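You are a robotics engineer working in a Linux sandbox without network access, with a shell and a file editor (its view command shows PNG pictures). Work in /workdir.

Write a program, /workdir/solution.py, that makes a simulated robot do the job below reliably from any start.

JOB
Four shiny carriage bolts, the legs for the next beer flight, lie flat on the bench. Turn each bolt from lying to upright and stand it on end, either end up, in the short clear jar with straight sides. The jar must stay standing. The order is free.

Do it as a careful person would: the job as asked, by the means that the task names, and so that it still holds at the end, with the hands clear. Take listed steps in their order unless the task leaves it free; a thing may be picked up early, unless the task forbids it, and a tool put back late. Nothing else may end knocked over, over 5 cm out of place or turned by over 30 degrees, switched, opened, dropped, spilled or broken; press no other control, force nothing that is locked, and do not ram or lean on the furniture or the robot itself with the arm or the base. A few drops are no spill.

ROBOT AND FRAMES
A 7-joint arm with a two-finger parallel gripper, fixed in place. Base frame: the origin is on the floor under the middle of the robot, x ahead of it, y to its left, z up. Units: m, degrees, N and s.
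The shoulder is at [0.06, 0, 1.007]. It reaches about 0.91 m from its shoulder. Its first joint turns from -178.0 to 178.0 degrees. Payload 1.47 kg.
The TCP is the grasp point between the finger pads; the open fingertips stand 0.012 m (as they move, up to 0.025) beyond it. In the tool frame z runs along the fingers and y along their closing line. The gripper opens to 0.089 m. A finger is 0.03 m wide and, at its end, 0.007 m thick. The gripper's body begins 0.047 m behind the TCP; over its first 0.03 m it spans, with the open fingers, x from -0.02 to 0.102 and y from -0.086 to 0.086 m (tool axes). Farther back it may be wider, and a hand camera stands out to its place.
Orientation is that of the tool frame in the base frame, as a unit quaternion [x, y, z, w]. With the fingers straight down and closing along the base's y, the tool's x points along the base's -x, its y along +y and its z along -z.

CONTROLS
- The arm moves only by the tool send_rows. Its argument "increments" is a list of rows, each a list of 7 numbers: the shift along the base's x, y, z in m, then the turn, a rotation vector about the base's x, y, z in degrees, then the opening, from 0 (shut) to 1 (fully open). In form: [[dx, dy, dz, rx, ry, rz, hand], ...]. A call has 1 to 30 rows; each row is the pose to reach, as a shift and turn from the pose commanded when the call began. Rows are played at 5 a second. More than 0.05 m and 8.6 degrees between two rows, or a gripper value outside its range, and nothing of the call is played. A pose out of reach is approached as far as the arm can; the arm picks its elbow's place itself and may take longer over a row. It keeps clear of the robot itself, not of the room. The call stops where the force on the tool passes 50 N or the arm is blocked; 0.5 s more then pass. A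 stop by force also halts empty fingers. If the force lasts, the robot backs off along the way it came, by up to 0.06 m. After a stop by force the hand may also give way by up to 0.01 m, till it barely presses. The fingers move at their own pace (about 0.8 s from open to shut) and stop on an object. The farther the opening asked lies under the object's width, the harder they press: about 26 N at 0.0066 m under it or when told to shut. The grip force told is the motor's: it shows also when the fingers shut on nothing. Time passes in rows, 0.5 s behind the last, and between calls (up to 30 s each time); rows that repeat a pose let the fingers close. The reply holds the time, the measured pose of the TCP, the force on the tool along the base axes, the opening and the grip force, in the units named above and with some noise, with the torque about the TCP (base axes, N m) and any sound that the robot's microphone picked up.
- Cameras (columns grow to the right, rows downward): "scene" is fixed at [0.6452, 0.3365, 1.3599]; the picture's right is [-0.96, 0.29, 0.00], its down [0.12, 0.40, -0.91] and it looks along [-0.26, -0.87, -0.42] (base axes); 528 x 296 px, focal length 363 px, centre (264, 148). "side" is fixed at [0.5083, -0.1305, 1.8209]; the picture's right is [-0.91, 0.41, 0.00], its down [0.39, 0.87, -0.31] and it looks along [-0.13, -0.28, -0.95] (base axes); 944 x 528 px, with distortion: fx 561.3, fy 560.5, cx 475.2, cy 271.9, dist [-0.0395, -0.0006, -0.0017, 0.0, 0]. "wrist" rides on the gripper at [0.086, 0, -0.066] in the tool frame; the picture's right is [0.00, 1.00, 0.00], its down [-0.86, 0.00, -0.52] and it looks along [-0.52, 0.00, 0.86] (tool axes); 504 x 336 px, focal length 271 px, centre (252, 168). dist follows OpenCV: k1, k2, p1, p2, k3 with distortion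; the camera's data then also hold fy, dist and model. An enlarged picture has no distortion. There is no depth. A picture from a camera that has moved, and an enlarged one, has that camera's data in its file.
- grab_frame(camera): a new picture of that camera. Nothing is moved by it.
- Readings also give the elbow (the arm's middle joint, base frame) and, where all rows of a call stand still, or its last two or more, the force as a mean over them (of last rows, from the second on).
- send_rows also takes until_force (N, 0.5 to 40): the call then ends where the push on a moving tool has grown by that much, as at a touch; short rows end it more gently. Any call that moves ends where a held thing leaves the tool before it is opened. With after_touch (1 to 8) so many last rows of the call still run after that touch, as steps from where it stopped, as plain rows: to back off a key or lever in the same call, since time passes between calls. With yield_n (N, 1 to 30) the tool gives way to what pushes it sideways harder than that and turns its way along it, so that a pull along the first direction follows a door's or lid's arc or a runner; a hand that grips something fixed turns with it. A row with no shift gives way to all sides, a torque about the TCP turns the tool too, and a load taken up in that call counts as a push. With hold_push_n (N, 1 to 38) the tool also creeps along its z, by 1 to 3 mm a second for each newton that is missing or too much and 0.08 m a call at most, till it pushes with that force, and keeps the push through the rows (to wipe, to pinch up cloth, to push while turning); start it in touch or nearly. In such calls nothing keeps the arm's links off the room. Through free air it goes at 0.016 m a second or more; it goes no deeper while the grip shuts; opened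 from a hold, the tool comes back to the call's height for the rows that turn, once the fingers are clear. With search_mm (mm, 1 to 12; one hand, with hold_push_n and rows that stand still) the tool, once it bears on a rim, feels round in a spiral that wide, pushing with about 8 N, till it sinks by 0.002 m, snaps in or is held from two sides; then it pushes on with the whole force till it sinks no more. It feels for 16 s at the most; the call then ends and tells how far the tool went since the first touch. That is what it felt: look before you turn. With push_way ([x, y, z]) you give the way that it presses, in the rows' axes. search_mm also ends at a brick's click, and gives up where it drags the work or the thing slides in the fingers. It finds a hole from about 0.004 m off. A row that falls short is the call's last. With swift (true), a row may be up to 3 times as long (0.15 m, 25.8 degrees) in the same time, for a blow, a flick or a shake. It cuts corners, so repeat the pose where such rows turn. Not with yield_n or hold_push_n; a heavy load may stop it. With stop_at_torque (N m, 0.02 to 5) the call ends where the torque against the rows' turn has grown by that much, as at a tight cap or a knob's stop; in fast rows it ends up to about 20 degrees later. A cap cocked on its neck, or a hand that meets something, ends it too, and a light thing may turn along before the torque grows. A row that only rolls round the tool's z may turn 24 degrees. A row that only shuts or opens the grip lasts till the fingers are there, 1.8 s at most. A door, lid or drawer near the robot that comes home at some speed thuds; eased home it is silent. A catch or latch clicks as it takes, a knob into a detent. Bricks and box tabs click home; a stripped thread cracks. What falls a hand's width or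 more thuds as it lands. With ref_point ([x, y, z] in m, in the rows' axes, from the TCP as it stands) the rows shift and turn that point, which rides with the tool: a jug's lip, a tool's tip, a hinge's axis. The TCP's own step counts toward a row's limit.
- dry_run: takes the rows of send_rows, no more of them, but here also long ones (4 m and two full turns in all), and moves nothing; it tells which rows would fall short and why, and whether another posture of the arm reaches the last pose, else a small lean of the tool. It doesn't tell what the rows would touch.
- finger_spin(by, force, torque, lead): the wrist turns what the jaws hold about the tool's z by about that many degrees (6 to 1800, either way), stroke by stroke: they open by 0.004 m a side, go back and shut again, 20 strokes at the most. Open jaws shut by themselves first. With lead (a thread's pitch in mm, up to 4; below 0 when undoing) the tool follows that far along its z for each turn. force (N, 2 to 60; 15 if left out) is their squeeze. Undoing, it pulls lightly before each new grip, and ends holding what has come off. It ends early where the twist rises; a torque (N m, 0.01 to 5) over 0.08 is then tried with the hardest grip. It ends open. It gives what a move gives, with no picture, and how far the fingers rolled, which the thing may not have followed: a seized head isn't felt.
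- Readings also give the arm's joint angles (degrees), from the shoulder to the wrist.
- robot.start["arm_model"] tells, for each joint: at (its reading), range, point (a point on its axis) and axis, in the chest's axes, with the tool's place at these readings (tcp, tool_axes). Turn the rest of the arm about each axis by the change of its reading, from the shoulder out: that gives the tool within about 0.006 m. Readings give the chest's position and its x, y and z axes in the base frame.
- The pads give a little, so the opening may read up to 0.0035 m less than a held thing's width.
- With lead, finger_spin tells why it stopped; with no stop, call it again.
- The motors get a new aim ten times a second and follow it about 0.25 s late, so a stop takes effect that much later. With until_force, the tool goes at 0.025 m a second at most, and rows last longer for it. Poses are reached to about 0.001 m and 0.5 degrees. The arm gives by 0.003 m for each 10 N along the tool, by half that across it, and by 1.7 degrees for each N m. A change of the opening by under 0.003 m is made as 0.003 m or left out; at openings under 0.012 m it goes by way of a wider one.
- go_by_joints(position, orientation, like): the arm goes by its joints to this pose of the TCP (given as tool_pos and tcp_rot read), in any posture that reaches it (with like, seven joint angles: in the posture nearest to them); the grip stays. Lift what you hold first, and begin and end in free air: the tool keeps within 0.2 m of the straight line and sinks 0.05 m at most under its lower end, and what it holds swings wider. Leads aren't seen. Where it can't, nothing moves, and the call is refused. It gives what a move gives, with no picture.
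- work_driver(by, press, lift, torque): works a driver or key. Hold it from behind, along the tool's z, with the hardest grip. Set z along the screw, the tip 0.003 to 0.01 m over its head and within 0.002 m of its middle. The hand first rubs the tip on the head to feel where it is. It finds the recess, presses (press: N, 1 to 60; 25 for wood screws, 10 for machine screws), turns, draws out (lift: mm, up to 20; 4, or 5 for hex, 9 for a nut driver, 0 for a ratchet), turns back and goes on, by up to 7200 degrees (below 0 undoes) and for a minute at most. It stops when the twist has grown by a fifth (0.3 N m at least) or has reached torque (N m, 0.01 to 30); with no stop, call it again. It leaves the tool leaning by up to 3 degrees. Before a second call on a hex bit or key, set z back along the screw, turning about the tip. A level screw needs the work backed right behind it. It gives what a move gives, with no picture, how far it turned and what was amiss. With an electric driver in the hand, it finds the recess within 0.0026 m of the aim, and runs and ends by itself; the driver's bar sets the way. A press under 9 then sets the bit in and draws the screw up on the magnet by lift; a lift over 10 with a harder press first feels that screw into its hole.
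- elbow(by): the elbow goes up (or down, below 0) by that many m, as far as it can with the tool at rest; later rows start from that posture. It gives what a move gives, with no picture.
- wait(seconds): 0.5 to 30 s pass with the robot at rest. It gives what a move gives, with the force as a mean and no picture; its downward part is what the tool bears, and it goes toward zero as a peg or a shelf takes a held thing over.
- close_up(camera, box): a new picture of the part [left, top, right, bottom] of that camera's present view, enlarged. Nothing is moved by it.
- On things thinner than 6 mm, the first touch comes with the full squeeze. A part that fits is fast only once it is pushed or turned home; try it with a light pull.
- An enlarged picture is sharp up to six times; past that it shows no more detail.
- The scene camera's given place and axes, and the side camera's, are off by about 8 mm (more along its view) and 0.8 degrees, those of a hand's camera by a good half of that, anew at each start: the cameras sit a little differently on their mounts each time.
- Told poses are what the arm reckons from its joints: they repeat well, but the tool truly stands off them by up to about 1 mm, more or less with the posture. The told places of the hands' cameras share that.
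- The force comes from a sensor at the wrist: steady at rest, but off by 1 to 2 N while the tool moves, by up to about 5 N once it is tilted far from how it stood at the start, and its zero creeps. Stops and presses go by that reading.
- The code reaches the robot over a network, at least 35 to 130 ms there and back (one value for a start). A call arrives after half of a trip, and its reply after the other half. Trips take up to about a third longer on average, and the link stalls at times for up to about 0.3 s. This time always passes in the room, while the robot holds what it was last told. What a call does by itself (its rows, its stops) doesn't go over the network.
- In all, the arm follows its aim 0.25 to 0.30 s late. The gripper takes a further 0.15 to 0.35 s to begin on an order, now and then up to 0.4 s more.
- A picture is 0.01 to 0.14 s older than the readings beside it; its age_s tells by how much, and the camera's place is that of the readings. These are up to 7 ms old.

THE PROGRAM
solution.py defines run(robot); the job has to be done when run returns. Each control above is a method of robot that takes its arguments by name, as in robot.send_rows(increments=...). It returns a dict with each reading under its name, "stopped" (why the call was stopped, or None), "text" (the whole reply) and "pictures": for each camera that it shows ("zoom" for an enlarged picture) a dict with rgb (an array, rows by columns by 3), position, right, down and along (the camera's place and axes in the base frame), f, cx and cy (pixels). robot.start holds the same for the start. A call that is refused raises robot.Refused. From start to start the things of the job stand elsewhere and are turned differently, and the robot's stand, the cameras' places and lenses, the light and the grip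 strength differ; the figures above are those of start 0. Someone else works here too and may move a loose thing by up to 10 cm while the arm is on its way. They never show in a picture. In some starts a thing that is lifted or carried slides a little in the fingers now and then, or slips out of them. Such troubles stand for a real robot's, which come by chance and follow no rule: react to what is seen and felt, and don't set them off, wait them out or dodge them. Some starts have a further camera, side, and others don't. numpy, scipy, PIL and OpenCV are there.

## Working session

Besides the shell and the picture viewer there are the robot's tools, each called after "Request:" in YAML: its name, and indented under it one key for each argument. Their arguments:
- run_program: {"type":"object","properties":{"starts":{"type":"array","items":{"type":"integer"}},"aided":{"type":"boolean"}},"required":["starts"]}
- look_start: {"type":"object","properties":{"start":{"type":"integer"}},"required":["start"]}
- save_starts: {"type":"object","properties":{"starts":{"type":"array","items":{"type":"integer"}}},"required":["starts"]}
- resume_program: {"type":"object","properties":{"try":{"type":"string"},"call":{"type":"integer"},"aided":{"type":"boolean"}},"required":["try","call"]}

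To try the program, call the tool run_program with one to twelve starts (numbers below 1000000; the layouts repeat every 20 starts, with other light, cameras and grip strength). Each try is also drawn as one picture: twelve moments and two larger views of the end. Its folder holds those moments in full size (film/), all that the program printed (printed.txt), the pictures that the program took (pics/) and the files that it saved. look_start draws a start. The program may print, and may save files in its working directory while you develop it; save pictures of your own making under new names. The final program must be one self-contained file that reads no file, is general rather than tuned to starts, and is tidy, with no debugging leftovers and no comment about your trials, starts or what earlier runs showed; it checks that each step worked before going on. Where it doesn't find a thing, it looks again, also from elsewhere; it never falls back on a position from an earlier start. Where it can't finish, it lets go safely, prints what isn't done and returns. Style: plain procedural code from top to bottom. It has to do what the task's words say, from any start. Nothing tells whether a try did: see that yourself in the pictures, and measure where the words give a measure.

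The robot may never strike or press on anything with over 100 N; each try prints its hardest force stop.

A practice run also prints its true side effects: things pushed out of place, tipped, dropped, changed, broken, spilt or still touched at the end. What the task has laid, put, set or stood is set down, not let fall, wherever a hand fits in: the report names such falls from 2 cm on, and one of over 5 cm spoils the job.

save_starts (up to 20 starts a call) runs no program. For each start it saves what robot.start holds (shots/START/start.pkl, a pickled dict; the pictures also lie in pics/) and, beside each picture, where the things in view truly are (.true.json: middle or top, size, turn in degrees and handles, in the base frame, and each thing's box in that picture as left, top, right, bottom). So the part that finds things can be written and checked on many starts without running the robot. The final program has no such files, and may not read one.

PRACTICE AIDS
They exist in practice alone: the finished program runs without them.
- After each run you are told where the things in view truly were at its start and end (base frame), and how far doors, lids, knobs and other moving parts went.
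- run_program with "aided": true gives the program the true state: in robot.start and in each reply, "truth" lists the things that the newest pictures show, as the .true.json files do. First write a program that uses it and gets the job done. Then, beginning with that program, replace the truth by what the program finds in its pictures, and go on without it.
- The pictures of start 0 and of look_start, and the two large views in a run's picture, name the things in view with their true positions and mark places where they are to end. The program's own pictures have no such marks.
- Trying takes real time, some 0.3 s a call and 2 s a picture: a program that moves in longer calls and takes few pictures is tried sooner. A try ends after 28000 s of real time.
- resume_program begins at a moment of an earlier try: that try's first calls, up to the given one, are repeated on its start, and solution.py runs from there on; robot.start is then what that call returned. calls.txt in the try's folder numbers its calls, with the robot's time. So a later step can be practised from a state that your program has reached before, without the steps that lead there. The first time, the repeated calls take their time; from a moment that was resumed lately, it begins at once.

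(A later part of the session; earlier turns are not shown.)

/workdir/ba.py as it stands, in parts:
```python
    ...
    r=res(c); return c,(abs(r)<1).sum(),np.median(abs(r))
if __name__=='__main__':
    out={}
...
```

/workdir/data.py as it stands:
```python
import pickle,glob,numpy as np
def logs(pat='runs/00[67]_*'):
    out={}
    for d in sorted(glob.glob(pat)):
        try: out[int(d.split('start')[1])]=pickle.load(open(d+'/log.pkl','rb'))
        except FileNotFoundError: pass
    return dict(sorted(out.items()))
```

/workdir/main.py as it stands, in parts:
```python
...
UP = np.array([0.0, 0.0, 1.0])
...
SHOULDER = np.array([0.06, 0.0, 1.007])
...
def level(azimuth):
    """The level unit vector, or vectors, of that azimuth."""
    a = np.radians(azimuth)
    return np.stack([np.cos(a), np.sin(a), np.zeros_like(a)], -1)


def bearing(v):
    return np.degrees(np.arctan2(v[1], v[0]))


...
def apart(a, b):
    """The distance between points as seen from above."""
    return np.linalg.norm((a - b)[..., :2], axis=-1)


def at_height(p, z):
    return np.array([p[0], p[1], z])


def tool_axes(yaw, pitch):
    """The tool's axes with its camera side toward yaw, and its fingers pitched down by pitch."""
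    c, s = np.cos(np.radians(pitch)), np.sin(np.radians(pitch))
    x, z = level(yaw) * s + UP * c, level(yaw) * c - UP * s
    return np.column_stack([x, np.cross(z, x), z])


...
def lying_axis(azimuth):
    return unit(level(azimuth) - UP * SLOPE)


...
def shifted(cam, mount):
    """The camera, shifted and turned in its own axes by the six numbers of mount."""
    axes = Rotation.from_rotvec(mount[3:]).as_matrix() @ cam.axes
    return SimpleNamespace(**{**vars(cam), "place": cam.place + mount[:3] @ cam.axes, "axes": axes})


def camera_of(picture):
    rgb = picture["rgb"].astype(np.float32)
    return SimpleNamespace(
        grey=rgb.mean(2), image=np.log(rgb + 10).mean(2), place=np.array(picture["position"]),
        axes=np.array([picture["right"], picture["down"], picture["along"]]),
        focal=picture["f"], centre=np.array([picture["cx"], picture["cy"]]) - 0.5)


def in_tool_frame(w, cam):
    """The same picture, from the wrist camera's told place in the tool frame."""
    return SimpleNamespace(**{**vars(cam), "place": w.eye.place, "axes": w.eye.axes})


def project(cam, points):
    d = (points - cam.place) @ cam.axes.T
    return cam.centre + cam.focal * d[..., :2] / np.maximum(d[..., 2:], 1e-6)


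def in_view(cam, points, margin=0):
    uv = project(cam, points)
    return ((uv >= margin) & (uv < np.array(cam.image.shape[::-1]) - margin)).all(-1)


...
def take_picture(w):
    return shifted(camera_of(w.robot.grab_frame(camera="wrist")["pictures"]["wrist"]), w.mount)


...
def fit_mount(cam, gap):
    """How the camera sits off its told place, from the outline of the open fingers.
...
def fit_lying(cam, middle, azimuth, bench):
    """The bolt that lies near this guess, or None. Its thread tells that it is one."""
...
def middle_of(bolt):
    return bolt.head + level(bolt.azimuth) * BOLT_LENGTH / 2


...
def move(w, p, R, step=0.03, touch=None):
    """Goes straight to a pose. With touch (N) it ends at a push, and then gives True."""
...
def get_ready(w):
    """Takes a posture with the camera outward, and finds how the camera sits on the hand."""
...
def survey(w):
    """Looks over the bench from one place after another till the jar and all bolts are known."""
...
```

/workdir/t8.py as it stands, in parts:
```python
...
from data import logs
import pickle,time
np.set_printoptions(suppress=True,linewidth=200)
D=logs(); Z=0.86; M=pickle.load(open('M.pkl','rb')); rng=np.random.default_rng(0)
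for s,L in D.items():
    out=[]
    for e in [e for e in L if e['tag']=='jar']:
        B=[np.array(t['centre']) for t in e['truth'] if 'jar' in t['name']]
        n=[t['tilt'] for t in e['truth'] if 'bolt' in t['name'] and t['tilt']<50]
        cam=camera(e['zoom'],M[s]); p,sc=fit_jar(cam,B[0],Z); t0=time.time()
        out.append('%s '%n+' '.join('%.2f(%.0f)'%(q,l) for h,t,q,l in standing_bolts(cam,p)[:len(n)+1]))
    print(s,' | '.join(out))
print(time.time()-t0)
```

```bash
cd /workdir && sed -n 900,923p main.py; ls runs; cat runs/008_start24/log.txt | grep -v "fit_lying\|guesses" | head -120
```

```text
    p, R = np.array(robot.start["tool_pos"]), Rotation.from_quat(robot.start["tcp_rot"]).as_matrix()
    told = camera_of(robot.start["pictures"]["wrist"])
    w = SimpleNamespace(
        robot=robot, now=robot.start, opening=1.0,
        eye=SimpleNamespace(place=(told.place - p) @ R, axes=told.axes @ R),
        mount=np.zeros(6), bench=USUAL_BENCH_HEIGHT, heading=0.0,
        jar=None, lying=[], standing=[], placed=0,
        places=[],                  # where bolts have lain: bench that is known to be bare
        hold=None, origin=None,     # the held bolt in the tool frame, and where it lay
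        turn_at=None)
    try:
        get_ready(w)
        do_job(w)
        if w.hold is not None:
            recover(w)
        point_down(w)
        rise(w, TURN_HEIGHT)
    except (Setback, robot.Refused) as trouble:
        print(f"Stopped: {trouble}.")
    log('END', w.now['t'], len(w.standing), w.placed)  #D
    if len(w.standing) == BOLTS:
        print("Done: all four bolts stand in the jar.")
    else:
        print(f"Not done: {len(w.standing)} of {BOLTS} bolts are seen standing in the jar.")
002_start10
003_start10
004_start10
005_start4
006_start7
007_start0
007_start1
007_start10
007_start2
007_start3
007_start4
007_start5
007_start6
007_start8
007_start9
008_start21
008_start24
mount [-0.5522  4.99   -5.1452  1.5073  2.9125  4.5455] 0.196
survey 0 0.55 -50.3292
  bolt [ 0.5945 -0.1851  0.871 ] -44.7 0.8564
  bolt [ 0.5115 -0.2685  0.871 ] -44.7 0.8584
  bolt [ 0.2455 -0.535   0.871 ] -45.1 0.8638
  bolt [ 0.3306 -0.4502  0.871 ] -45.3 0.8625
    jar [ 0.4871 -0.4361  0.8604] score 0.55 0
    jar [ 0.4885 -0.4331  0.8604] score 0.62 0
  close [ 0.3307 -0.4477  0.8714] -44.8 0.8612 moved 0.0025
bolt 20.2 [ 0.3307 -0.4477  0.8714] room 0.0442
  stop 31.6 stopped in row 11: the force on the tool changed by as much as was asked; the commanded pose now lies on the row's line, as far along as the tool got [0.3303, -0.4478, 0.8889] [0.2, 0.5, 0.0]
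  touch 0.0005 [-49.8, 6.2, -10.0, 129.5, 12.6, 27.7, -24.7]
  gap 0.0215
    jar [ 0.4875 -0.4337  0.8609] score 0.5 0
    held angle 69.7 depth 0.0011 y 0.0002 -0.032 tone 0.96
  spot 0 0 cost 0.0 way -105.4098
    held angle 68.4 depth -0.0009 y -0.0002 -0.024 tone 0.96
    held angle 68.2 depth -0.0002 y -0.0003 -0.022 tone 0.95
  stop 66.2 stopped in row 13: the force on the tool changed by as much as was asked; the commanded pose now lies on the row's line, as far along as the tool got [0.4866, -0.4392, 0.978] [0.9, 1.1, 0.8]
  floor 66.2 -0.0019 [-35.7, 20.2, 7.8, 105.4, -74.2, 65.1, -60.4] [0.9, 1.1, 0.8]
    head 0.56 r 0.0304 az 70 lean 29
    jar [ 0.4881 -0.4331  0.8609] score 0.57 1
  close [ 0.2453 -0.5323  0.8719] -44.7 0.8612 moved 0.0027
bolt 87.3 [ 0.2453 -0.5323  0.8719] room 0.1719
  stop 99.1 stopped in row 12: the force on the tool changed by as much as was asked; the commanded pose now lies on the row's line, as far along as the tool got [0.2456, -0.5323, 0.8887] [0.3, 0.7, 0.1]
  touch -0.0002 [-53.1, 14.4, -20.3, 118.7, 24.2, 33.8, -45.8]
  gap 0.0215
    head 0.47 r 0.0291 az 72 lean 25
    jar [ 0.4875 -0.4337  0.8607] score 0.44 1
    held angle 69.9 depth 0.0008 y 0.0003 -0.026 tone 0.95
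  spot 65 10 cost 9.1602 way -40.4098
    held angle 68.7 depth -0.0004 y -0.0013 -0.006 tone 0.94
    held angle 68.1 depth -0.0008 y -0.0 -0.02 tone 0.94
  stop 133.8 stopped in row 11: the force on the tool changed by as much as was asked; the commanded pose now lies on the row's line, as far along as the tool got [0.5076, -0.4312, 0.9782] [0.3, 1.7, 0.4]
  floor 133.8 -0.0005 [-31.6, 19.0, 3.9, 108.6, -80.6, 59.6, -65.5] [0.3, 1.7, 0.4]
    head 0.79 r 0.022 az -44 lean 3
    head 0.54 r 0.0304 az 82 lean 29
    jar [ 0.4897 -0.4335  0.8607] score 0.45 2
  close [ 0.5159 -0.2644  0.8717] -44.7 0.8613 moved 0.006
bolt 155.1 [ 0.5159 -0.2644  0.8717] room 0.0352
  stop 166.7 stopped in row 12: the force on the tool changed by as much as was asked; the commanded pose now lies on the row's line, as far along as the tool got [0.5154, -0.264, 0.8885] [0.1, 0.5, 0.4]
  touch -0.0002 [-17.9, 6.7, -11.3, 128.9, -8.2, 27.5, 22.7]
  gap 0.0215
    head 0.78 r 0.0225 az -45 lean 7
    head 0.54 r 0.031 az 80 lean 25
    jar [ 0.4899 -0.4337  0.8605] score 0.39 2
    held angle 69.0 depth 0.0003 y 0.0002 -0.024 tone 0.93
  spot -65 30 cost 7.8356 way -170.2494
    held angle 68.3 depth 0.0002 y -0.0002 -0.02 tone 0.96
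    held angle 68.2 depth -0.0002 y 0.0001 -0.03 tone 0.97
  stop 200.5 stopped in row 14: the force on the tool changed by as much as was asked; the commanded pose now lies on the row's line, as far along as the tool got [0.4616, -0.42, 0.9731] [1.1, 1.9, 0.5]
  floor 200.5 -0.0037 [-32.0, 3.8, -7.5, 130.2, -120.6, 35.0, -31.2] [1.1, 1.9, 0.5]
    head 0.68 r 0.0232 az -167 lean 7
    head 0.65 r 0.0297 az 45 lean 21
    jar [ 0.4881 -0.4335  0.8605] score 0.39 2
  close [ 0.6011 -0.1797  0.8715] -44.7 0.8616 moved 0.0086
bolt 222.4 [ 0.6011 -0.1797  0.8715] room 0.181
  stop 233.9 stopped in row 11: the force on the tool changed by as much as was asked; the commanded pose now lies on the row's line, as far along as the tool got [0.6012, -0.1798, 0.8887] [0.7, 1.1, 0.6]
  touch 0.0002 [-2.0, 15.0, -15.1, 117.7, -8.3, 32.2, 35.3]
  gap 0.0215
    head 0.77 r 0.025 az -167 lean 11
    head 0.59 r 0.0297 az 46 lean 16
    jar [ 0.4895 -0.4341  0.8607] score 0.34 2
    held angle 69.1 depth 0.0008 y 0.0003 -0.022 tone 0.95
  spot 130 0 cost 18.9114 way 24.6975
    held angle 67.8 depth -0.0011 y -0.0002 -0.018 tone 0.96
    held angle 67.9 depth 0.0002 y -0.0002 -0.018 tone 0.96
  stop 262.8 stopped in row 7: the force on the tool changed by as much as was asked; the commanded pose now lies on the row's line, as far along as the tool got [0.5152, -0.4077, 0.9911] [0.3, 1.6, 1.2]
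  stop 265.7 stopped in row 5: the force on the tool changed by as much as was asked; the commanded pose now lies on the row's line, as far along as the tool got [0.5153, -0.4079, 0.991] [0.7, 1.5, 0.5]
  floor 265.7 0.0152 [-3.4, 27.1, -21.5, 101.6, -71.3, 70.1, -61.6] [0.7, 1.5, 0.5]
    head 0.66 r 0.027 az 126 lean 11
    head 0.54 r 0.0268 az 61 lean 29
    jar [ 0.4897 -0.4335  0.8607] score 0.35 2
    held angle 63.0 depth -0.0008 y -0.0001 -0.04 tone 0.95
  spot 55 -10 cost 16.5065 way -50.2495
    held angle 62.7 depth -0.0001 y -0.0 -0.044 tone 0.95
    held angle 62.7 depth -0.0 y -0.0001 -0.042 tone 0.93
  stop 300.6 stopped in row 10: the force on the tool changed by as much as was asked; the commanded pose now lies on the row's line, as far along as the tool got [0.5123, -0.4366, 0.9807] [-0.4, 2.0, 0.1]
  floor 300.6 0.0008 [-3.6, 34.4, -29.9, 88.4, -47.7, 68.2, -74.7] [-0.4, 2.0, 0.1]
    head 0.79 r 0.0234 az -53 lean 3
    head 0.67 r 0.0276 az 128 lean 21
    head 0.55 r 0.0276 az 61 lean 21
    jar [ 0.4895 -0.4341  0.8607] score 0.3 3
survey 0 0.55 -44.9376
survey 0 0.5 -44.9376
survey -22 0.55 -44.9376
survey 22 0.55 -44.9376
survey -12 0.42 -44.9376
survey 12 0.42 -44.9376
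survey -40 0.48 -44.9376
survey 40 0.48 -44.9376
survey -60 0.45 -44.9376
survey 60 0.45 -44.9376
survey 0 0.6 -44.9376
END 393.2 3 4
```

```bash
cd /workdir && sed -n 25,60p runs/008_start24/calls.txt | cut -c1-200; ls runs/008_start24/pics | head -50; cat build.py; python3 -c "
import json,glob
f=sorted(glob.glob('shots/4/pics/*true.json'))
print(f); print(json.dumps(json.load(open(f[0])))[:1500])"
```

```text
25 38.8 s send_rows
26 40.2 s send_rows
27 40.4 s grab_frame
28 40.5 s close_up
29 41.5 s close_up
30 50.5 s send_rows
31 53.6 s send_rows
32 53.7 s close_up
33 55.9 s send_rows
34 56.0 s close_up
35 57.4 s send_rows
36 63.0 s send_rows
37 66.2 s send_rows
38 68.1 s send_rows
39 70.0 s send_rows
40 71.9 s send_rows
41 73.5 s send_rows
42 76.6 s send_rows
43 81.9 s send_rows
44 83.6 s send_rows
45 83.8 s grab_frame
46 83.9 s close_up
47 87.3 s send_rows
48 87.5 s grab_frame
49 87.6 s close_up
50 89.5 s send_rows
51 96.1 s send_rows
52 99.1 s send_rows
53 100.2 s send_rows
54 102.2 s send_rows
55 103.9 s send_rows
56 106.2 s send_rows
57 108.7 s send_rows
58 108.8 s grab_frame
59 109.0 s close_up
60 109.9 s close_up
000_scene.json
000_scene.png
000_side.json
000_side.png
000_wrist.json
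000_wrist.png
005_wrist.json
005_wrist.png
009_wrist.json
009_wrist.png
010_zoom.json
010_zoom.png
011_zoom.json
011_zoom.png
012_zoom.json
012_zoom.png
013_zoom.json
013_zoom.png
014_zoom.json
014_zoom.png
017_wrist.json
017_wrist.png
018_zoom.json
018_zoom.png
020_wrist.json
020_wrist.png
021_zoom.json
021_zoom.png
033_wrist.json
033_wrist.png
034_zoom.json
034_zoom.png
035_zoom.json
035_zoom.png
039_zoom.json
039_zoom.png
042_zoom.json
042_zoom.png
057_wrist.json
057_wrist.png
058_zoom.json
058_zoom.png
061_wrist.json
061_wrist.png
062_zoom.json
062_zoom.png
074_wrist.json
074_wrist.png
075_zoom.json
075_zoom.png
import sys,re
L=open('/workdir/main.py').read().split('\n')
dev=len(sys.argv)>1
open('/workdir/solution.py','w').write('\n'.join(l for l in L if dev or not l.rstrip().endswith('#D')))
compile(open('/workdir/solution.py').read(),'solution.py','exec')
['shots/4/pics/000_scene.true.json', 'shots/4/pics/000_side.true.json', 'shots/4/pics/000_wrist.true.json']
{"time_s": 0.0, "things": [{"name": "new carriage bolt", "centre": [0.638, -0.213, 0.868], "size": [0.022, 0.021, 0.113], "yaw": -135.0, "tilt": 87, "foot_top_z": [0.854, 0.882], "box": [225, 251, 284, 283]}, {"name": "finish jar", "centre": [0.489, -0.431, 0.902], "size": [0.064, 0.064, 0.084], "yaw": -135.0, "tilt": 0, "foot_top_z": [0.86, 0.944], "box": [168, 179, 198, 223]}, {"name": "new carriage bolt", "centre": [0.553, -0.298, 0.868], "size": [0.022, 0.021, 0.113], "yaw": -135.0, "tilt": 87, "foot_top_z": [0.854, 0.882], "box": [201, 223, 253, 247]}, {"name": "new carriage bolt", "centre": [0.369, -0.482, 0.868], "size": [0.022, 0.021, 0.113], "yaw": -135.0, "tilt": 87, "foot_top_z": [0.854, 0.882], "box": [167, 183, 209, 198]}, {"name": "new carriage bolt", "centre": [0.284, -0.567, 0.868], "size": [0.022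, 0.021, 0.113], "yaw": -135.0, "tilt": 87, "foot_top_z": [0.854, 0.882], "box": [156, 169, 194, 183]}]}
```

```bash
cd /workdir && cp solution.py sol_dev_backup.py && cat > solution.py <<'EOF'
import numpy as np
def show(tag, r):
    print(tag, r.get('t'), r.get('tool_pos'), r.get('contact_force'), r.get('torque'), r.get('finger_gap'))
def truth(robot):
    r = robot.close_up(camera='wrist', box=[132, 40, 372, 200])
    r = robot.grab_frame(camera='wrist')
    T = r['truth']
    T = T['things'] if isinstance(T, dict) and 'things' in T else T
    for t in (T if isinstance(T, list) else [x for v in T.values() for x in (v['things'] if isinstance(v, dict) else v)]):
        if ('bolt' in t['name'] and t['centre'][2] > 0.89) or 'finish jar' in t['name']:
            print('   ', t['name'], t['centre'], t['tilt'], t['yaw'], t['foot_top_z'])
def run(robot):
    show('start', robot.start)
    truth(robot)
    r = robot.wait(seconds=1); show('wait', r)
    r = robot.send_rows(increments=[[0,0,0,0,0,0,0.029/0.089]]*4); show('open', r)
    truth(robot)
    r = robot.wait(seconds=2); show('wait', r)
    truth(robot)
    way = np.radians(-105.4); u = np.array([np.cos(way)*0.1305, np.sin(way)*0.1305, 0.9914])
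    for k in range(5):
        r = robot.send_rows(increments=[[*(u*0.008), 0,0,0, 0.029/0.089]]*2); show('up', r)
        truth(robot)
EOF
```

```text
(no output)
```

Request:
resume_program:
  try: "008_start24"
  call: 37
  aided: true

```text
start 24: the program ran to its end; ended at 80 s after 24 calls; force stops 0; side effects: none; picture: runs/009_start24/film.png
truly, at the start (base frame, m): new carriage bolt middle [0.638, -0.213, 0.868], turned -135.0 degrees; finish jar middle [0.489, -0.431, 0.902], turned -135.0 degrees; new carriage bolt middle [0.553, -0.298, 0.868], turned -135.0 degrees; new carriage bolt middle [0.369, -0.482, 0.868], turned -135.0 degrees; new carriage bolt middle [0.284, -0.567, 0.868], turned -135.0 degrees
truly, at the end (base frame, m): new carriage bolt middle [0.638, -0.213, 0.868], turned -135.0 degrees; finish jar middle [0.489, -0.431, 0.902], turned -135.0 degrees; new carriage bolt middle [0.553, -0.298, 0.868], turned -135.0 degrees; new carriage bolt middle [0.491, -0.428, 0.916], turned -16.0 degrees; new carriage bolt middle [0.284, -0.567, 0.868], turned -135.0 degrees; start button middle [0.489, -0.624, 0.926], slid to -0.0 (shut 0.0, open 0.003); second hold-down clamp middle [0.656, -0.592, 0.948], turned to 0.0 degrees (shut 0.0, open 90.0); stop button middle [0.447, -0.666, 0.935], slid to 0.0 (shut 0.0, open 0.005); router power switch middle [0.534, -0.668, 0.932], turned to 0.0 degrees (shut 0.0, open 90.0); program dial middle [0.496, -0.706, 0.932], turned to 0.0 degrees (shut 0.0, open 90.0); first hold-down clamp middle [0.903, -0.344, 0.948], turned to 0.0 degrees (shut 0.0, open 90.0); router spindle middle [0.818, -0.719, 1.093], slid to 0.0 (shut 0.0, open 0.067)
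truly, parts that move: start button slides from 0 (shut) to 3 (open) mm: -0 at the start, -0 to -0 on the way, -0 at the end; stop button slides from 0 (shut) to 5 (open) mm: 0 at the start, 0 to 0 on the way, 0 at the end; router power switch turns from 0 (shut) to 90 (open) degrees: 0 at the start, 0 to 0 on the way, 0 at the end; second hold-down clamp turns from 0 (shut) to 90 (open) degrees: 0 at the start, 0 to 0 on the way, 0 at the end; program dial turns from 0 (shut) to 90 (open) degrees: 0 at the start, 0 to 0 on the way, 0 at the end; router spindle slides from 0 (shut) to 67 (open) mm: 0 at the start, 0 to 0 on the way, 0 at the end; first hold-down clamp turns from 0 (shut) to 90 (open) degrees: 0 at the start, 0 to 0 on the way, 0 at the end
start 66.2 [0.4867, -0.4393, 0.978] [0.9, 1.1, 0.8] [-0.07, 0.07, -0.07] 0.0215
    finish jar [0.489, -0.433, 0.903] 2 -135.0 [0.859, 0.946]
    new carriage bolt [0.483, -0.451, 0.922] 7 -17.0 [0.864, 0.98]
wait 68.1 [0.4868, -0.4393, 0.978] [0.7, 1.5, -0.1] [-0.1, 0.07, -0.04] 0.0215
open 70.0 [0.4867, -0.4393, 0.978] [0.9, 1.3, 0.0] [-0.09, 0.08, -0.06] 0.0293
    finish jar [0.489, -0.431, 0.902] 0 -135.0 [0.86, 0.944]
    new carriage bolt [0.491, -0.428, 0.916] 30 -16.0 [0.862, 0.971]
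wait 72.9 [0.4867, -0.4393, 0.978] [0.5, 1.0, 0.0] [-0.06, 0.05, -0.03] 0.0293
    finish jar [0.489, -0.431, 0.902] 0 -135.0 [0.86, 0.944]
    new carriage bolt [0.491, -0.428, 0.916] 30 -16.0 [0.862, 0.971]
up 74.3 [0.4855, -0.4398, 0.9859] [0.8, 1.3, -0.1] [-0.1, 0.08, -0.05] 0.0293
    finish jar [0.489, -0.431, 0.902] 0 -135.0 [0.86, 0.944]
    new carriage bolt [0.491, -0.428, 0.916] 30 -16.0 [0.862, 0.971]
up 75.7 [0.4854, -0.4412, 0.9935] [0.6, 1.3, -0.1] [-0.08, 0.08, -0.04] 0.0293
    finish jar [0.489, -0.431, 0.902] 0 -135.0 [0.86, 0.944]
    new carriage bolt [0.491, -0.428, 0.916] 30 -16.0 [0.862, 0.971]
up 77.1 [0.4852, -0.4427, 1.0017] [0.8, 1.3, 0.0] [-0.07, 0.08, -0.07] 0.0293
    finish jar [0.489, -0.431, 0.902] 0 -135.0 [0.86, 0.944]
    new carriage bolt [0.491, -0.428, 0.916] 30 -16.0 [0.862, 0.971]
up 78.7 [0.485, -0.4426, 1.0097] [0.7, 1.0, 0.1] [-0.04, 0.07, -0.04] 0.0293
    finish jar [0.489, -0.431, 0.902] 0 -135.0 [0.86, 0.944]
    new carriage bolt [0.491, -0.428, 0.916] 30 -16.0 [0.862, 0.971]
up 80.0 [0.4847, -0.4442, 1.0178] [0.9, 1.2, -0.4] [-0.12, 0.11, -0.07] 0.0293
    finish jar [0.489, -0.431, 0.902] 0 -135.0 [0.86, 0.944]
    new carriage bolt [0.491, -0.428, 0.916] 30 -16.0 [0.862, 0.971]
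```

```bash
cd /workdir && cp sol_dev_backup.py solution.py && cat t10.py | head -60; cat runs/008_start24/pics/009_wrist.json; echo; cat runs/008_start24/pics/010_zoom.json; echo; ls runs/008_start24; ls runs/008_start24/pics | sed -n 1,200p | grep png | tr '\n' ' '
```

```text
import main as m, numpy as np, pickle, time, sys
from types import SimpleNamespace as NS
from data import logs
m.LOGF=sys.stdout
D=logs(); st=pickle.load(open('shots/0/start.pkl','rb'))
p,R=np.array(st['tool_pos']),m.Rotation.from_quat(st['tcp_rot']).as_matrix(); told=m.camera_of(st['pictures']['wrist'])
w=NS(eye=NS(place=(told.place-p)@R,axes=told.axes@R))
for s in (3,8,10):
    L=D[s]; t0=time.time(); mount=m.fit_mount(m.in_tool_frame(w,m.camera_of(L[0]['P'])),0.0888)
    cam=m.shifted(m.camera_of(L[0]['P']),mount); m.bolt_guesses(cam,0.86); m.jar_guesses(cam,0.86)
    e=[e for e in L if e['tag']=='bolt'][0]; cam=m.shifted(m.camera_of(e['zoom']),mount)
    b=min([t for t in e['truth'] if 'bolt' in t['name']],key=lambda t:np.linalg.norm(m.project(cam,np.array(t['centre']))-[252,168]))
    print(m.fit_lying(cam,np.array(b['centre']),135.,0.86), m.fit_lying(cam,np.array(b['centre']),135.,0.87).bench)
    e=[e for e in L if e['tag']=='hover'][0]
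    m.fit_held(m.shifted(m.in_tool_frame(w,m.camera_of(e['zoom'])),mount),NS(head=np.array([-.008,0,.0171]),axis=np.array([.927,0,.375]),gap=.022))
    print(time.time()-t0)
{"position": [0.4114, -0.4247, 1.3105], "right": [-0.7717, -0.636, -0.0037], "down": [-0.6328, 0.767, 0.1061], "along": [-0.0647, 0.0843, -0.9944], "f": 270.9, "cx": 252.0, "cy": 168.0, "age_s": 0.015}
{"position": [0.4114, -0.4247, 1.3105], "right": [-0.7717, -0.6361, -0.0036], "down": [-0.6328, 0.767, 0.1062], "along": [-0.0647, 0.0843, -0.9944], "f": 958.0, "cx": 883.3, "cy": 247.6, "age_s": 0.026}
calls.txt
film
film.png
log.txt
pics
printed.txt
solution.py
000_scene.png 000_side.png 000_wrist.png 005_wrist.png 009_wrist.png 010_zoom.png 011_zoom.png 012_zoom.png 013_zoom.png 014_zoom.png 017_wrist.png 018_zoom.png 020_wrist.png 021_zoom.png 033_wrist.png 034_zoom.png 035_zoom.png 039_zoom.png 042_zoom.png 057_wrist.png 058_zoom.png 061_wrist.png 062_zoom.png 074_wrist.png 075_zoom.png 076_zoom.png 080_zoom.png 082_zoom.png 097_wrist.png 098_zoom.png 100_wrist.png 101_zoom.png 112_wrist.png 113_zoom.png 114_zoom.png 118_zoom.png 120_zoom.png 133_wrist.png 134_zoom.png 137_wrist.png 138_zoom.png 148_wrist.png 150_zoom.png 151_zoom.png 154_zoom.png 156_zoom.png 168_wrist.png 169_zoom.png 170_zoom.png 174_zoom.png 176_zoom.png 188_wrist.png 189_zoom.png 193_wrist.png 194_zoom.png 195_zoom.png 196_zoom.png 197_zoom.png 198_zoom.png 199_zoom.png 200_zoom.png 201_zoom.png 202_zoom.png 203_zoom.png 205_wrist.png 206_zoom.png 207_zoom.png 208_zoom.png 209_zoom.png 210_zoom.png 211_zoom.png 212_zoom.png 213_zoom.png 214_zoom.png 215_zoom.png 217_wrist.png 218_zoom.png 219_zoom.png 220_zoom.png 221_zoom.png 222_zoom.png 223_zoom.png 224_zoom.png 225_zoom.png 226_zoom.png 227_zoom.png 230_wrist.png 231_zoom.png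 232_zoom.png 233_zoom.png 234_zoom.png 235_zoom.png 236_zoom.png 237_zoom.png 238_zoom.png 239_zoom.png 240_zoom.png 242_wrist.png 243_zoom.png 244_zoom.png 
```

```bash
cd /workdir && cat > t11.py <<'EOF'
import main as m, numpy as np, pickle, json, glob, sys, os, re
from PIL import Image
from types import SimpleNamespace as NS
from scipy.optimize import least_squares
m.LOGF=open('/dev/null','w')
np.set_printoptions(precision=2,suppress=True,linewidth=150)
def pic(f):
    d=json.load(open(f.replace('.png','.json'))); d['rgb']=np.array(Image.open(f).convert('RGB')); return d
def truth(s):
    T=[]
    for f in glob.glob(f'shots/{s%20}/pics/*true.json'):
        for t in json.load(open(f))['things']:
            if ('carriage' in t['name'] or t['name']=='finish jar') and not any(np.allclose(t['centre'],u['centre']) for u in T): T.append(t)
    return T
st=pickle.load(open('shots/0/start.pkl','rb'))
p,R=np.array(st['tool_pos']),m.Rotation.from_quat(st['tcp_rot']).as_matrix(); told=m.camera_of(st['pictures']['wrist'])
w=NS(eye=NS(place=(told.place-p)@R,axes=told.axes@R))
if __name__=='__main__':
  print(w.eye)
  for run in sys.argv[1:]:
    s=int(run.split('start')[1]); T=truth(s)
    F=sorted(glob.glob(f'runs/{run}/pics/*png'))
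    f0=[f for f in F if 'wrist' in f][1]
    mount=m.fit_mount(m.in_tool_frame(w,m.camera_of(pic(f0))),0.0888); print(run,'finger mount',mount*1000)
    obs=[]
    for f in F:
        if 'zoom' not in f: continue
        c0=m.camera_of(pic(f)); cam=m.shifted(c0,mount)
        if cam.axes[2,2]>-0.9: continue
        for t in T:
            if 'bolt' not in t['name']: continue
            c=np.array(t['centre'])
            if np.linalg.norm(m.project(cam,c)-[252,168])>60: continue
            b=m.fit_lying(cam,c,-45.,0.86)
            if b is None: continue
            ax=m.lying_axis(b.azimuth); ends=np.array([b.head,b.head+ax*0.11])
            tax=m.lying_axis(-45.); th=m.at_height(c,0.871)-0.054*m.level(-45.)
            obs.append((c0,m.project(cam,ends),np.array([th,th+tax*.11]),b.bench,cam))
            print(os.path.basename(f),'err',(b.head-th)*1000, 'in cam', (b.head-th)@cam.axes.T*1000, round(b.azimuth,1), round(b.bench,4), round(cam.place[2],2))
    def res(x): return np.concatenate([((m.project(m.shifted(c0,x),X)-uv)/c0.focal*np.linalg.norm(X-c0.place,axis=1)[:,None]).ravel()*1000 for c0,uv,X,_,_ in obs])
    r=least_squares(lambda x:np.r_[res(x),x[:3]/0.01,x[3:]/0.02],mount,x_scale=0.004)
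    print('true mount',r.x*1000,'rms',res(r.x).std()); print(res(r.x).reshape(-1,4))
    fp=np.array([[0.014,0.048,0.0115],[0.014,-0.048,0.0115]]); c=m.in_tool_frame(w,m.camera_of(pic(f0)))
    print('finger px diff',m.project(m.shifted(c,r.x),fp)-m.project(m.shifted(c,mount),fp))
EOF
python3 t11.py 008_start24 008_start21
```

```text
namespace(place=array([ 0.09, -0.  , -0.07]), axes=array([[ 0.  ,  1.  ,  0.  ],
       [-0.86,  0.  , -0.52],
       [-0.52, -0.  ,  0.86]]))
008_start24 finger mount [-0.66  5.   -5.6   1.66  2.83  4.63]
010_zoom.png err [ -5.1  -10.04   0.  ] in cam [10.34 -4.42 -0.55] -44.7 0.8569 1.32
011_zoom.png err [-3.21 -8.51  0.  ] in cam [ 7.91 -4.46 -0.54] -44.8 0.8589 1.32
012_zoom.png err [-0.64 -6.3   0.  ] in cam [ 4.52 -4.4  -0.51] -45.2 0.864 1.32
013_zoom.png err [-0.17 -6.53  0.  ] in cam [ 4.31 -4.88 -0.56] -45.2 0.8629 1.32
021_zoom.png err [ 0.18 -3.71  0.  ] in cam [ 1.86 -3.13 -0.73] -45.0 0.8617 1.14
062_zoom.png err [ 0.   -3.54  0.  ] in cam [ 1.31 -3.19 -0.76] -45.0 0.8616 1.14
101_zoom.png err [ 1.38 -4.63  0.  ] in cam [ 3.22 -3.51 -0.82] -44.7 0.8616 1.14
138_zoom.png err [ 1.49 -4.88  0.  ] in cam [ 4.01 -3.06 -0.74] -44.5 0.862 1.14
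true mount [ 0.86  7.5  -7.83  6.97 17.37  5.28] rms 0.6809762091994597
[[-0.66 -1.07  0.02  0.87]
 [-0.76 -0.63 -0.36  0.67]
 [ 0.67 -0.37  0.39 -0.55]
 [ 0.44  0.14  0.09  0.47]
 [ 0.51 -0.7   0.6   0.45]
 [ 0.95 -0.61  1.3   0.55]
 [-0.48 -0.28 -0.36  1.01]
 [-1.15 -0.66 -1.11  0.65]]
finger px diff [[-1.49 -8.1 ]
 [ 3.39 -8.61]]
008_start21 finger mount [0.34 1.09 2.49 0.22 1.55 5.83]
010_zoom.png err [-1.6   0.17  0.  ] in cam [1.29 0.96 0.1 ] -45.2 0.8602 1.31
012_zoom.png err [-0.84  0.57  0.  ] in cam [0.43 0.92 0.1 ] -44.5 0.8602 1.31
013_zoom.png err [-0.42  2.05  0.  ] in cam [-0.7   1.97  0.22] -44.7 0.8602 1.31
027_zoom.png err [-0.3  -0.31  0.  ] in cam [ 0.41 -0.12 -0.03] -44.5 0.8606 1.13
069_zoom.png err [ 0.71 -0.    0.  ] in cam [-0.67 -0.21 -0.05] -45.0 0.8606 1.13
108_zoom.png err [ 0.12 -0.23  0.  ] in cam [ 0.16 -0.2  -0.05] -44.7 0.8605 1.13
144_zoom.png err [-0.53  0.18  0.  ] in cam [0.17 0.52 0.12] -45.0 0.8608 1.13
163_zoom.png err [-0.46 -1.89  0.  ] in cam [ 1.3  -1.41 -0.33] -43.7 0.8605 1.13
true mount [ 0.89  4.19  1.31 -8.99  3.17  5.4 ] rms 0.652183976794529
[[-0.63  0.05 -0.47  0.65]
 [-0.4   0.08  0.47  0.49]
 [ 0.4  -1.04  0.81 -0.51]
 [-0.62 -0.52  0.41  0.08]
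 [ 0.42 -0.41  0.78  0.48]
 [-0.18 -0.42  0.1   0.68]
 [-0.25 -1.16 -0.49 -0.41]
 [-1.55  0.78  1.05  1.08]]
finger px diff [[-2.14 -6.31]
 [ 0.41 -6.24]]
```

```bash
cd /workdir
python3 - <<'EOF'
src=open('/workdir/main.py').read()
i=src.index("    try:\n        get_ready(w)")
src=src[:i]+'''    import pickle
    get_ready(w)
    survey(w)
    D=dict(mount=w.mount, lying=w.lying, jar=w.jar, bench=w.bench, views=[])
    spot=np.mean([middle_of(b) for b in w.lying],0)
    near=min(w.lying,key=lambda b:apart(middle_of(b),spot))
    def view(spot,h,turn,pitch,jar=False):
        R=tool_axes(bearing(spot-SHOULDER)+turn,pitch)
        try:
            move(w, at_height(spot,w.bench+h)-R@w.eye.place, R)
        except Setback as e:
            print('fail',spot,h,turn,e); return
        cam=take_picture(w)
        V=dict(h=h,turn=turn,jar=None,bolts={},t=w.now['t'],joints=w.now['joint angles'])
        if jar:
            box = [w.jar + level(a) * r + UP * z for a in range(0, 360, 45) for r, z in ((0.045, 0), (0.052, 0.115))]
            uv=project(cam,np.array(box)); size=np.array([504,336])
            V['jar']=robot.close_up(camera='wrist',box=[int(v) for v in [*np.clip(uv.min(0), 0, size - 30), *np.clip(uv.max(0) + 1, 30, size)]])['pictures']['zoom']
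        else:
            for i,b in enumerate(w.lying):
                pts=np.array([middle_of(b)+a*level(b.azimuth)+c*level(b.azimuth+90) for a in (-.075,.075) for c in (-.02,.02)])
                if in_view(cam,pts).all():
                    uv=project(cam,pts); size=np.array([504,336])
                    V['bolts'][i]=robot.close_up(camera='wrist',box=[int(v) for v in [*np.clip(uv.min(0), 0, size - 30), *np.clip(uv.max(0) + 1, 30, size)]])['pictures']['zoom']
        D['views'].append(V)
    spot=at_height(SHOULDER+np.clip(apart(spot,SHOULDER),0.4,0.5)*level(bearing(spot-SHOULDER)),w.bench)
    view(spot,0.45,0,72); view(spot,0.45,-70,72); view(middle_of(near),0.27,-70,72); view(middle_of(near),0.27,0,72); view(middle_of(near),0.27,70,72); view(spot,0.45,70,72)
    view(spot,0.45,0,72)
    view(w.jar,0.27,0,72,True)
    view(w.jar+0.06*level(bearing(w.jar-SHOULDER)+90),0.27,0,72,True)
    for b in w.lying: view(middle_of(b),0.27,0,72)
    pickle.dump(D,open('cal.pkl','wb'))
'''
open('/workdir/solution.py','w').write(src)
EOF
```

```text
(no output)
```

Request:
run_program:
  starts: [24,21,40,42,43,55]
  aided: true

```text
start 24: the program ran to its end; ended at 52 s after 62 calls; force stops 0; side effects: none; picture: runs/010_start24/film.png
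truly, at the start (base frame, m): new carriage bolt middle [0.638, -0.213, 0.868], turned -135.0 degrees; finish jar middle [0.489, -0.431, 0.902], turned -135.0 degrees; new carriage bolt middle [0.553, -0.298, 0.868], turned -135.0 degrees; new carriage bolt middle [0.369, -0.482, 0.868], turned -135.0 degrees; new carriage bolt middle [0.284, -0.567, 0.868], turned -135.0 degrees
truly, at the end (base frame, m): new carriage bolt middle [0.638, -0.213, 0.868], turned -135.0 degrees; finish jar middle [0.489, -0.431, 0.902], turned -135.0 degrees; new carriage bolt middle [0.553, -0.298, 0.868], turned -135.0 degrees; new carriage bolt middle [0.369, -0.482, 0.868], turned -135.0 degrees; new carriage bolt middle [0.284, -0.567, 0.868], turned -135.0 degrees; stop button middle [0.447, -0.666, 0.935], slid to 0.0 (shut 0.0, open 0.005); start button middle [0.489, -0.624, 0.926], slid to -0.0 (shut 0.0, open 0.003); program dial middle [0.496, -0.706, 0.932], turned to 0.0 degrees (shut 0.0, open 90.0); router power switch middle [0.534, -0.668, 0.932], turned to 0.0 degrees (shut 0.0, open 90.0); second hold-down clamp middle [0.656, -0.592, 0.948], turned to 0.0 degrees (shut 0.0, open 90.0)
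truly, parts that move: start button slides from 0 (shut) to 3 (open) mm: -0 at the start, -0 to -0 on the way, -0 at the end; stop button slides from 0 (shut) to 5 (open) mm: 0 at the start, 0 to 0 on the way, 0 at the end; router power switch turns from 0 (shut) to 90 (open) degrees: 0 at the start, 0 to 0 on the way, 0 at the end; second hold-down clamp turns from 0 (shut) to 90 (open) degrees: 0 at the start, 0 to 0 on the way, 0 at the end; program dial turns from 0 (shut) to 90 (open) degrees: 0 at the start, 0 to 0 on the way, 0 at the end; first hold-down clamp turns from 0 (shut) to 90 (open) degrees: 0 at the start, 0 to 0 on the way, 0 at the end

start 21: the program ran to its end; ended at 57 s after 65 calls; force stops 0; side effects: none; picture: runs/010_start21/film.png
truly, at the start (base frame, m): new carriage bolt middle [0.602, -0.249, 0.868], turned -135.0 degrees; finish jar middle [0.433, -0.177, 0.902], turned 88.0 degrees; new carriage bolt middle [0.518, -0.334, 0.868], turned -135.0 degrees; new carriage bolt middle [0.334, -0.517, 0.868], turned -135.0 degrees; new carriage bolt middle [0.249, -0.602, 0.868], turned -135.0 degrees
truly, at the end (base frame, m): new carriage bolt middle [0.602, -0.249, 0.868], turned -135.0 degrees; finish jar middle [0.433, -0.177, 0.902], turned 88.0 degrees; new carriage bolt middle [0.518, -0.334, 0.868], turned -135.0 degrees; new carriage bolt middle [0.334, -0.517, 0.868], turned -135.0 degrees; new carriage bolt middle [0.249, -0.602, 0.868], turned -135.0 degrees; stop button middle [0.412, -0.701, 0.935], slid to 0.0 (shut 0.0, open 0.005); start button middle [0.454, -0.659, 0.926], slid to -0.0 (shut 0.0, open 0.003); program dial middle [0.46, -0.742, 0.932], turned to 0.0 degrees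 (shut 0.0, open 90.0); router power switch middle [0.499, -0.703, 0.932], turned to 0.0 degrees (shut 0.0, open 90.0); second hold-down clamp middle [0.62, -0.627, 0.948], turned to 0.0 degrees (shut 0.0, open 90.0)
truly, parts that move: start button slides from 0 (shut) to 3 (open) mm: -0 at the start, -0 to -0 on the way, -0 at the end; stop button slides from 0 (shut) to 5 (open) mm: 0 at the start, 0 to 0 on the way, 0 at the end; router power switch turns from 0 (shut) to 90 (open) degrees: 0 at the start, 0 to 0 on the way, 0 at the end; program dial turns from 0 (shut) to 90 (open) degrees: 0 at the start, 0 to 0 on the way, 0 at the end; second hold-down clamp turns from 0 (shut) to 90 (open) degrees: 0 at the start, 0 to 0 on the way, 0 at the end; first hold-down clamp turns from 0 (shut) to 90 (open) degrees: 0 at the start, 0 to 0 on the way, 0 at the end

start 40: the program ran to its end; ended at 47 s after 54 calls; force stops 0; side effects: none; picture: runs/010_start40/film.png
truly, at the start (base frame, m): new carriage bolt middle [0.673, -0.249, 0.868], turned -135.0 degrees; finish jar middle [0.564, -0.433, 0.902], turned -24.0 degrees; new carriage bolt middle [0.588, -0.334, 0.868], turned -135.0 degrees; new carriage bolt middle [0.404, -0.517, 0.868], turned -135.0 degrees; new carriage bolt middle [0.32, -0.602, 0.868], turned -135.0 degrees
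truly, at the end (base frame, m): new carriage bolt middle [0.673, -0.249, 0.868], turned -135.0 degrees; finish jar middle [0.564, -0.433, 0.902], turned -24.0 degrees; new carriage bolt middle [0.588, -0.334, 0.868], turned -135.0 degrees; new carriage bolt middle [0.404, -0.517, 0.868], turned -135.0 degrees; new carriage bolt middle [0.32, -0.602, 0.868], turned -135.0 degrees; start button middle [0.525, -0.659, 0.926], slid to -0.0 (shut 0.0, open 0.003); stop button middle [0.482, -0.701, 0.935], slid to 0.0 (shut 0.0, open 0.005); router power switch middle [0.569, -0.703, 0.932], turned to 0.0 degrees (shut 0.0, open 90.0); program dial middle [0.531, -0.742, 0.932], turned to 0.0 degrees (shut 0.0, open 90.0); second hold-down clamp middle [0.691, -0.627, 0.948], turned to 0.0 degrees (shut 0.0, open 90.0)
truly, parts that move: start button slides from 0 (shut) to 3 (open) mm: -0 at the start, -0 to -0 on the way, -0 at the end; stop button slides from 0 (shut) to 5 (open) mm: 0 at the start, 0 to 0 on the way, 0 at the end; first hold-down clamp turns from 0 (shut) to 90 (open) degrees: 0 at the start, 0 to 0 on the way, 0 at the end; second hold-down clamp turns from 0 (shut) to 90 (open) degrees: 0 at the start, 0 to 0 on the way, 0 at the end; router power switch turns from 0 (shut) to 90 (open) degrees: 0 at the start, 0 to 0 on the way, 0 at the end; program dial turns from 0 (shut) to 90 (open) degrees: 0 at the start, 0 to 0 on the way, 0 at the end

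start 42: the program ran to its end; ended at 48 s after 62 calls; force stops 0; side effects: none; picture: runs/010_start42/film.png
truly, at the start (base frame, m): new carriage bolt middle [0.602, -0.178, 0.868], turned -135.0 degrees; finish jar middle [0.443, -0.166, 0.902], turned 106.0 degrees; new carriage bolt middle [0.518, -0.263, 0.868], turned -135.0 degrees; new carriage bolt middle [0.334, -0.447, 0.868], turned -135.0 degrees; new carriage bolt middle [0.249, -0.532, 0.868], turned -135.0 degrees
truly, at the end (base frame, m): new carriage bolt middle [0.602, -0.178, 0.868], turned -135.0 degrees; finish jar middle [0.443, -0.166, 0.902], turned 106.0 degrees; new carriage bolt middle [0.518, -0.263, 0.868], turned -135.0 degrees; new carriage bolt middle [0.334, -0.447, 0.868], turned -135.0 degrees; new carriage bolt middle [0.249, -0.532, 0.868], turned -135.0 degrees; stop button middle [0.412, -0.631, 0.935], slid to 0.0 (shut 0.0, open 0.005); start button middle [0.454, -0.588, 0.926], slid to -0.0 (shut 0.0, open 0.003); program dial middle [0.46, -0.671, 0.932], turned to 0.0 degrees (shut 0.0, open 90.0); router power switch middle [0.499, -0.633, 0.932], turned to 0.0 degrees (shut 0.0, open 90.0); second hold-down clamp middle [0.62, -0.557, 0.948], turned to 0.0 degrees (shut 0.0, open 90.0)
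truly, parts that move: start button slides from 0 (shut) to 3 (open) mm: -0 at the start, -0 to -0 on the way, -0 at the end; second hold-down clamp turns from 0 (shut) to 90 (open) degrees: 0 at the start, 0 to 0 on the way, 0 at the end; stop button slides from 0 (shut) to 5 (open) mm: 0 at the start, 0 to 0 on the way, 0 at the end; router power switch turns from 0 (shut) to 90 (open) degrees: 0 at the start, 0 to 0 on the way, 0 at the end; program dial turns from 0 (shut) to 90 (open) degrees: 0 at the start, 0 to 0 on the way, 0 at the end; first hold-down clamp turns from 0 (shut) to 90 (open) degrees: 0 at the start, 0 to 0 on the way, 0 at the end

start 43: the program ran to its end; ended at 47 s after 62 calls; force stops 0; side effects: none; picture: runs/010_start43/film.png
truly, at the start (base frame, m): new carriage bolt middle [0.567, -0.213, 0.868], turned -135.0 degrees; finish jar middle [0.144, -0.449, 0.902], turned -86.0 degrees; new carriage bolt middle [0.482, -0.298, 0.868], turned -135.0 degrees; new carriage bolt middle [0.298, -0.482, 0.868], turned -135.0 degrees; new carriage bolt middle [0.214, -0.567, 0.868], turned -135.0 degrees; start button middle [0.419, -0.624, 0.926], slid to -0.0 (shut 0.0, open 0.003); stop button middle [0.376, -0.666, 0.935], slid to 0.0 (shut 0.0, open 0.005); router power switch middle [0.463, -0.668, 0.932], turned to 0.0 degrees (shut 0.0, open 90.0); program dial middle [0.425, -0.706, 0.932], turned to 0.0 degrees (shut 0.0, open 90.0)
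truly, at the end (base frame, m): new carriage bolt middle [0.567, -0.213, 0.868], turned -135.0 degrees; finish jar middle [0.144, -0.449, 0.902], turned -86.0 degrees; new carriage bolt middle [0.482, -0.298, 0.868], turned -135.0 degrees; new carriage bolt middle [0.298, -0.482, 0.868], turned -135.0 degrees; new carriage bolt middle [0.214, -0.567, 0.868], turned -135.0 degrees; stop button middle [0.376, -0.666, 0.935], slid to 0.0 (shut 0.0, open 0.005); start button middle [0.419, -0.624, 0.926], slid to -0.0 (shut 0.0, open 0.003); program dial middle [0.425, -0.706, 0.932], turned to 0.0 degrees (shut 0.0, open 90.0); router power switch middle [0.463, -0.668, 0.932], turned to 0.0 degrees (shut 0.0, open 90.0); second hold-down clamp middle [0.585, -0.592, 0.948], turned to 0.0 degrees (shut 0.0, open 90.0)
truly, parts that move: start button slides from 0 (shut) to 3 (open) mm: -0 at the start, -0 to -0 on the way, -0 at the end; stop button slides from 0 (shut) to 5 (open) mm: 0 at the start, 0 to 0 on the way, 0 at the end; router power switch turns from 0 (shut) to 90 (open) degrees: 0 at the start, 0 to 0 on the way, 0 at the end; program dial turns from 0 (shut) to 90 (open) degrees: 0 at the start, 0 to 0 on the way, 0 at the end; second hold-down clamp turns from 0 (shut) to 90 (open) degrees: 0 at the start, 0 to 0 on the way, 0 at the end; first hold-down clamp turns from 0 (shut) to 90 (open) degrees: 0 at the start, 0 to 0 on the way, 0 at the end

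start 55: the program ran to its end; ended at 74 s after 82 calls; force stops 0; side effects: none; picture: runs/010_start55/film.png
truly, at the start (base frame, m): new carriage bolt middle [0.638, -0.143, 0.868], turned -135.0 degrees; finish jar middle [0.332, -0.206, 0.902], turned -6.0 degrees; new carriage bolt middle [0.553, -0.228, 0.868], turned -135.0 degrees; new carriage bolt middle [0.369, -0.411, 0.868], turned -135.0 degrees; new carriage bolt middle [0.284, -0.496, 0.868], turned -135.0 degrees
truly, at the end (base frame, m): new carriage bolt middle [0.638, -0.143, 0.868], turned -135.0 degrees; finish jar middle [0.332, -0.206, 0.902], turned -6.0 degrees; new carriage bolt middle [0.553, -0.228, 0.868], turned -135.0 degrees; new carriage bolt middle [0.369, -0.411, 0.868], turned -135.0 degrees; new carriage bolt middle [0.284, -0.496, 0.868], turned -135.0 degrees; stop button middle [0.447, -0.595, 0.935], slid to 0.0 (shut 0.0, open 0.005); start button middle [0.489, -0.553, 0.926], slid to -0.0 (shut 0.0, open 0.003); program dial middle [0.496, -0.636, 0.932], turned to 0.0 degrees (shut 0.0, open 90.0); router power switch middle [0.534, -0.597, 0.932], turned to 0.0 degrees (shut 0.0, open 90.0); second hold-down clamp middle [0.656, -0.521, 0.948], turned to 0.0 degrees (shut 0.0, open 90.0)
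truly, parts that move: start button slides from 0 (shut) to 3 (open) mm: -0 at the start, -0 to -0 on the way, -0 at the end; stop button slides from 0 (shut) to 5 (open) mm: 0 at the start, 0 to 0 on the way, 0 at the end; router power switch turns from 0 (shut) to 90 (open) degrees: 0 at the start, 0 to 0 on the way, 0 at the end; second hold-down clamp turns from 0 (shut) to 90 (open) degrees: 0 at the start, 0 to 0 on the way, 0 at the end; program dial turns from 0 (shut) to 90 (open) degrees: 0 at the start, 0 to 0 on the way, 0 at the end; drill switch turns from 0 (shut) to 90 (open) degrees: 0 at the start, 0 to 0 on the way, 0 at the end; first hold-down clamp turns from 0 (shut) to 90 (open) degrees: 0 at the start, 0 to 0 on the way, 0 at the end
```

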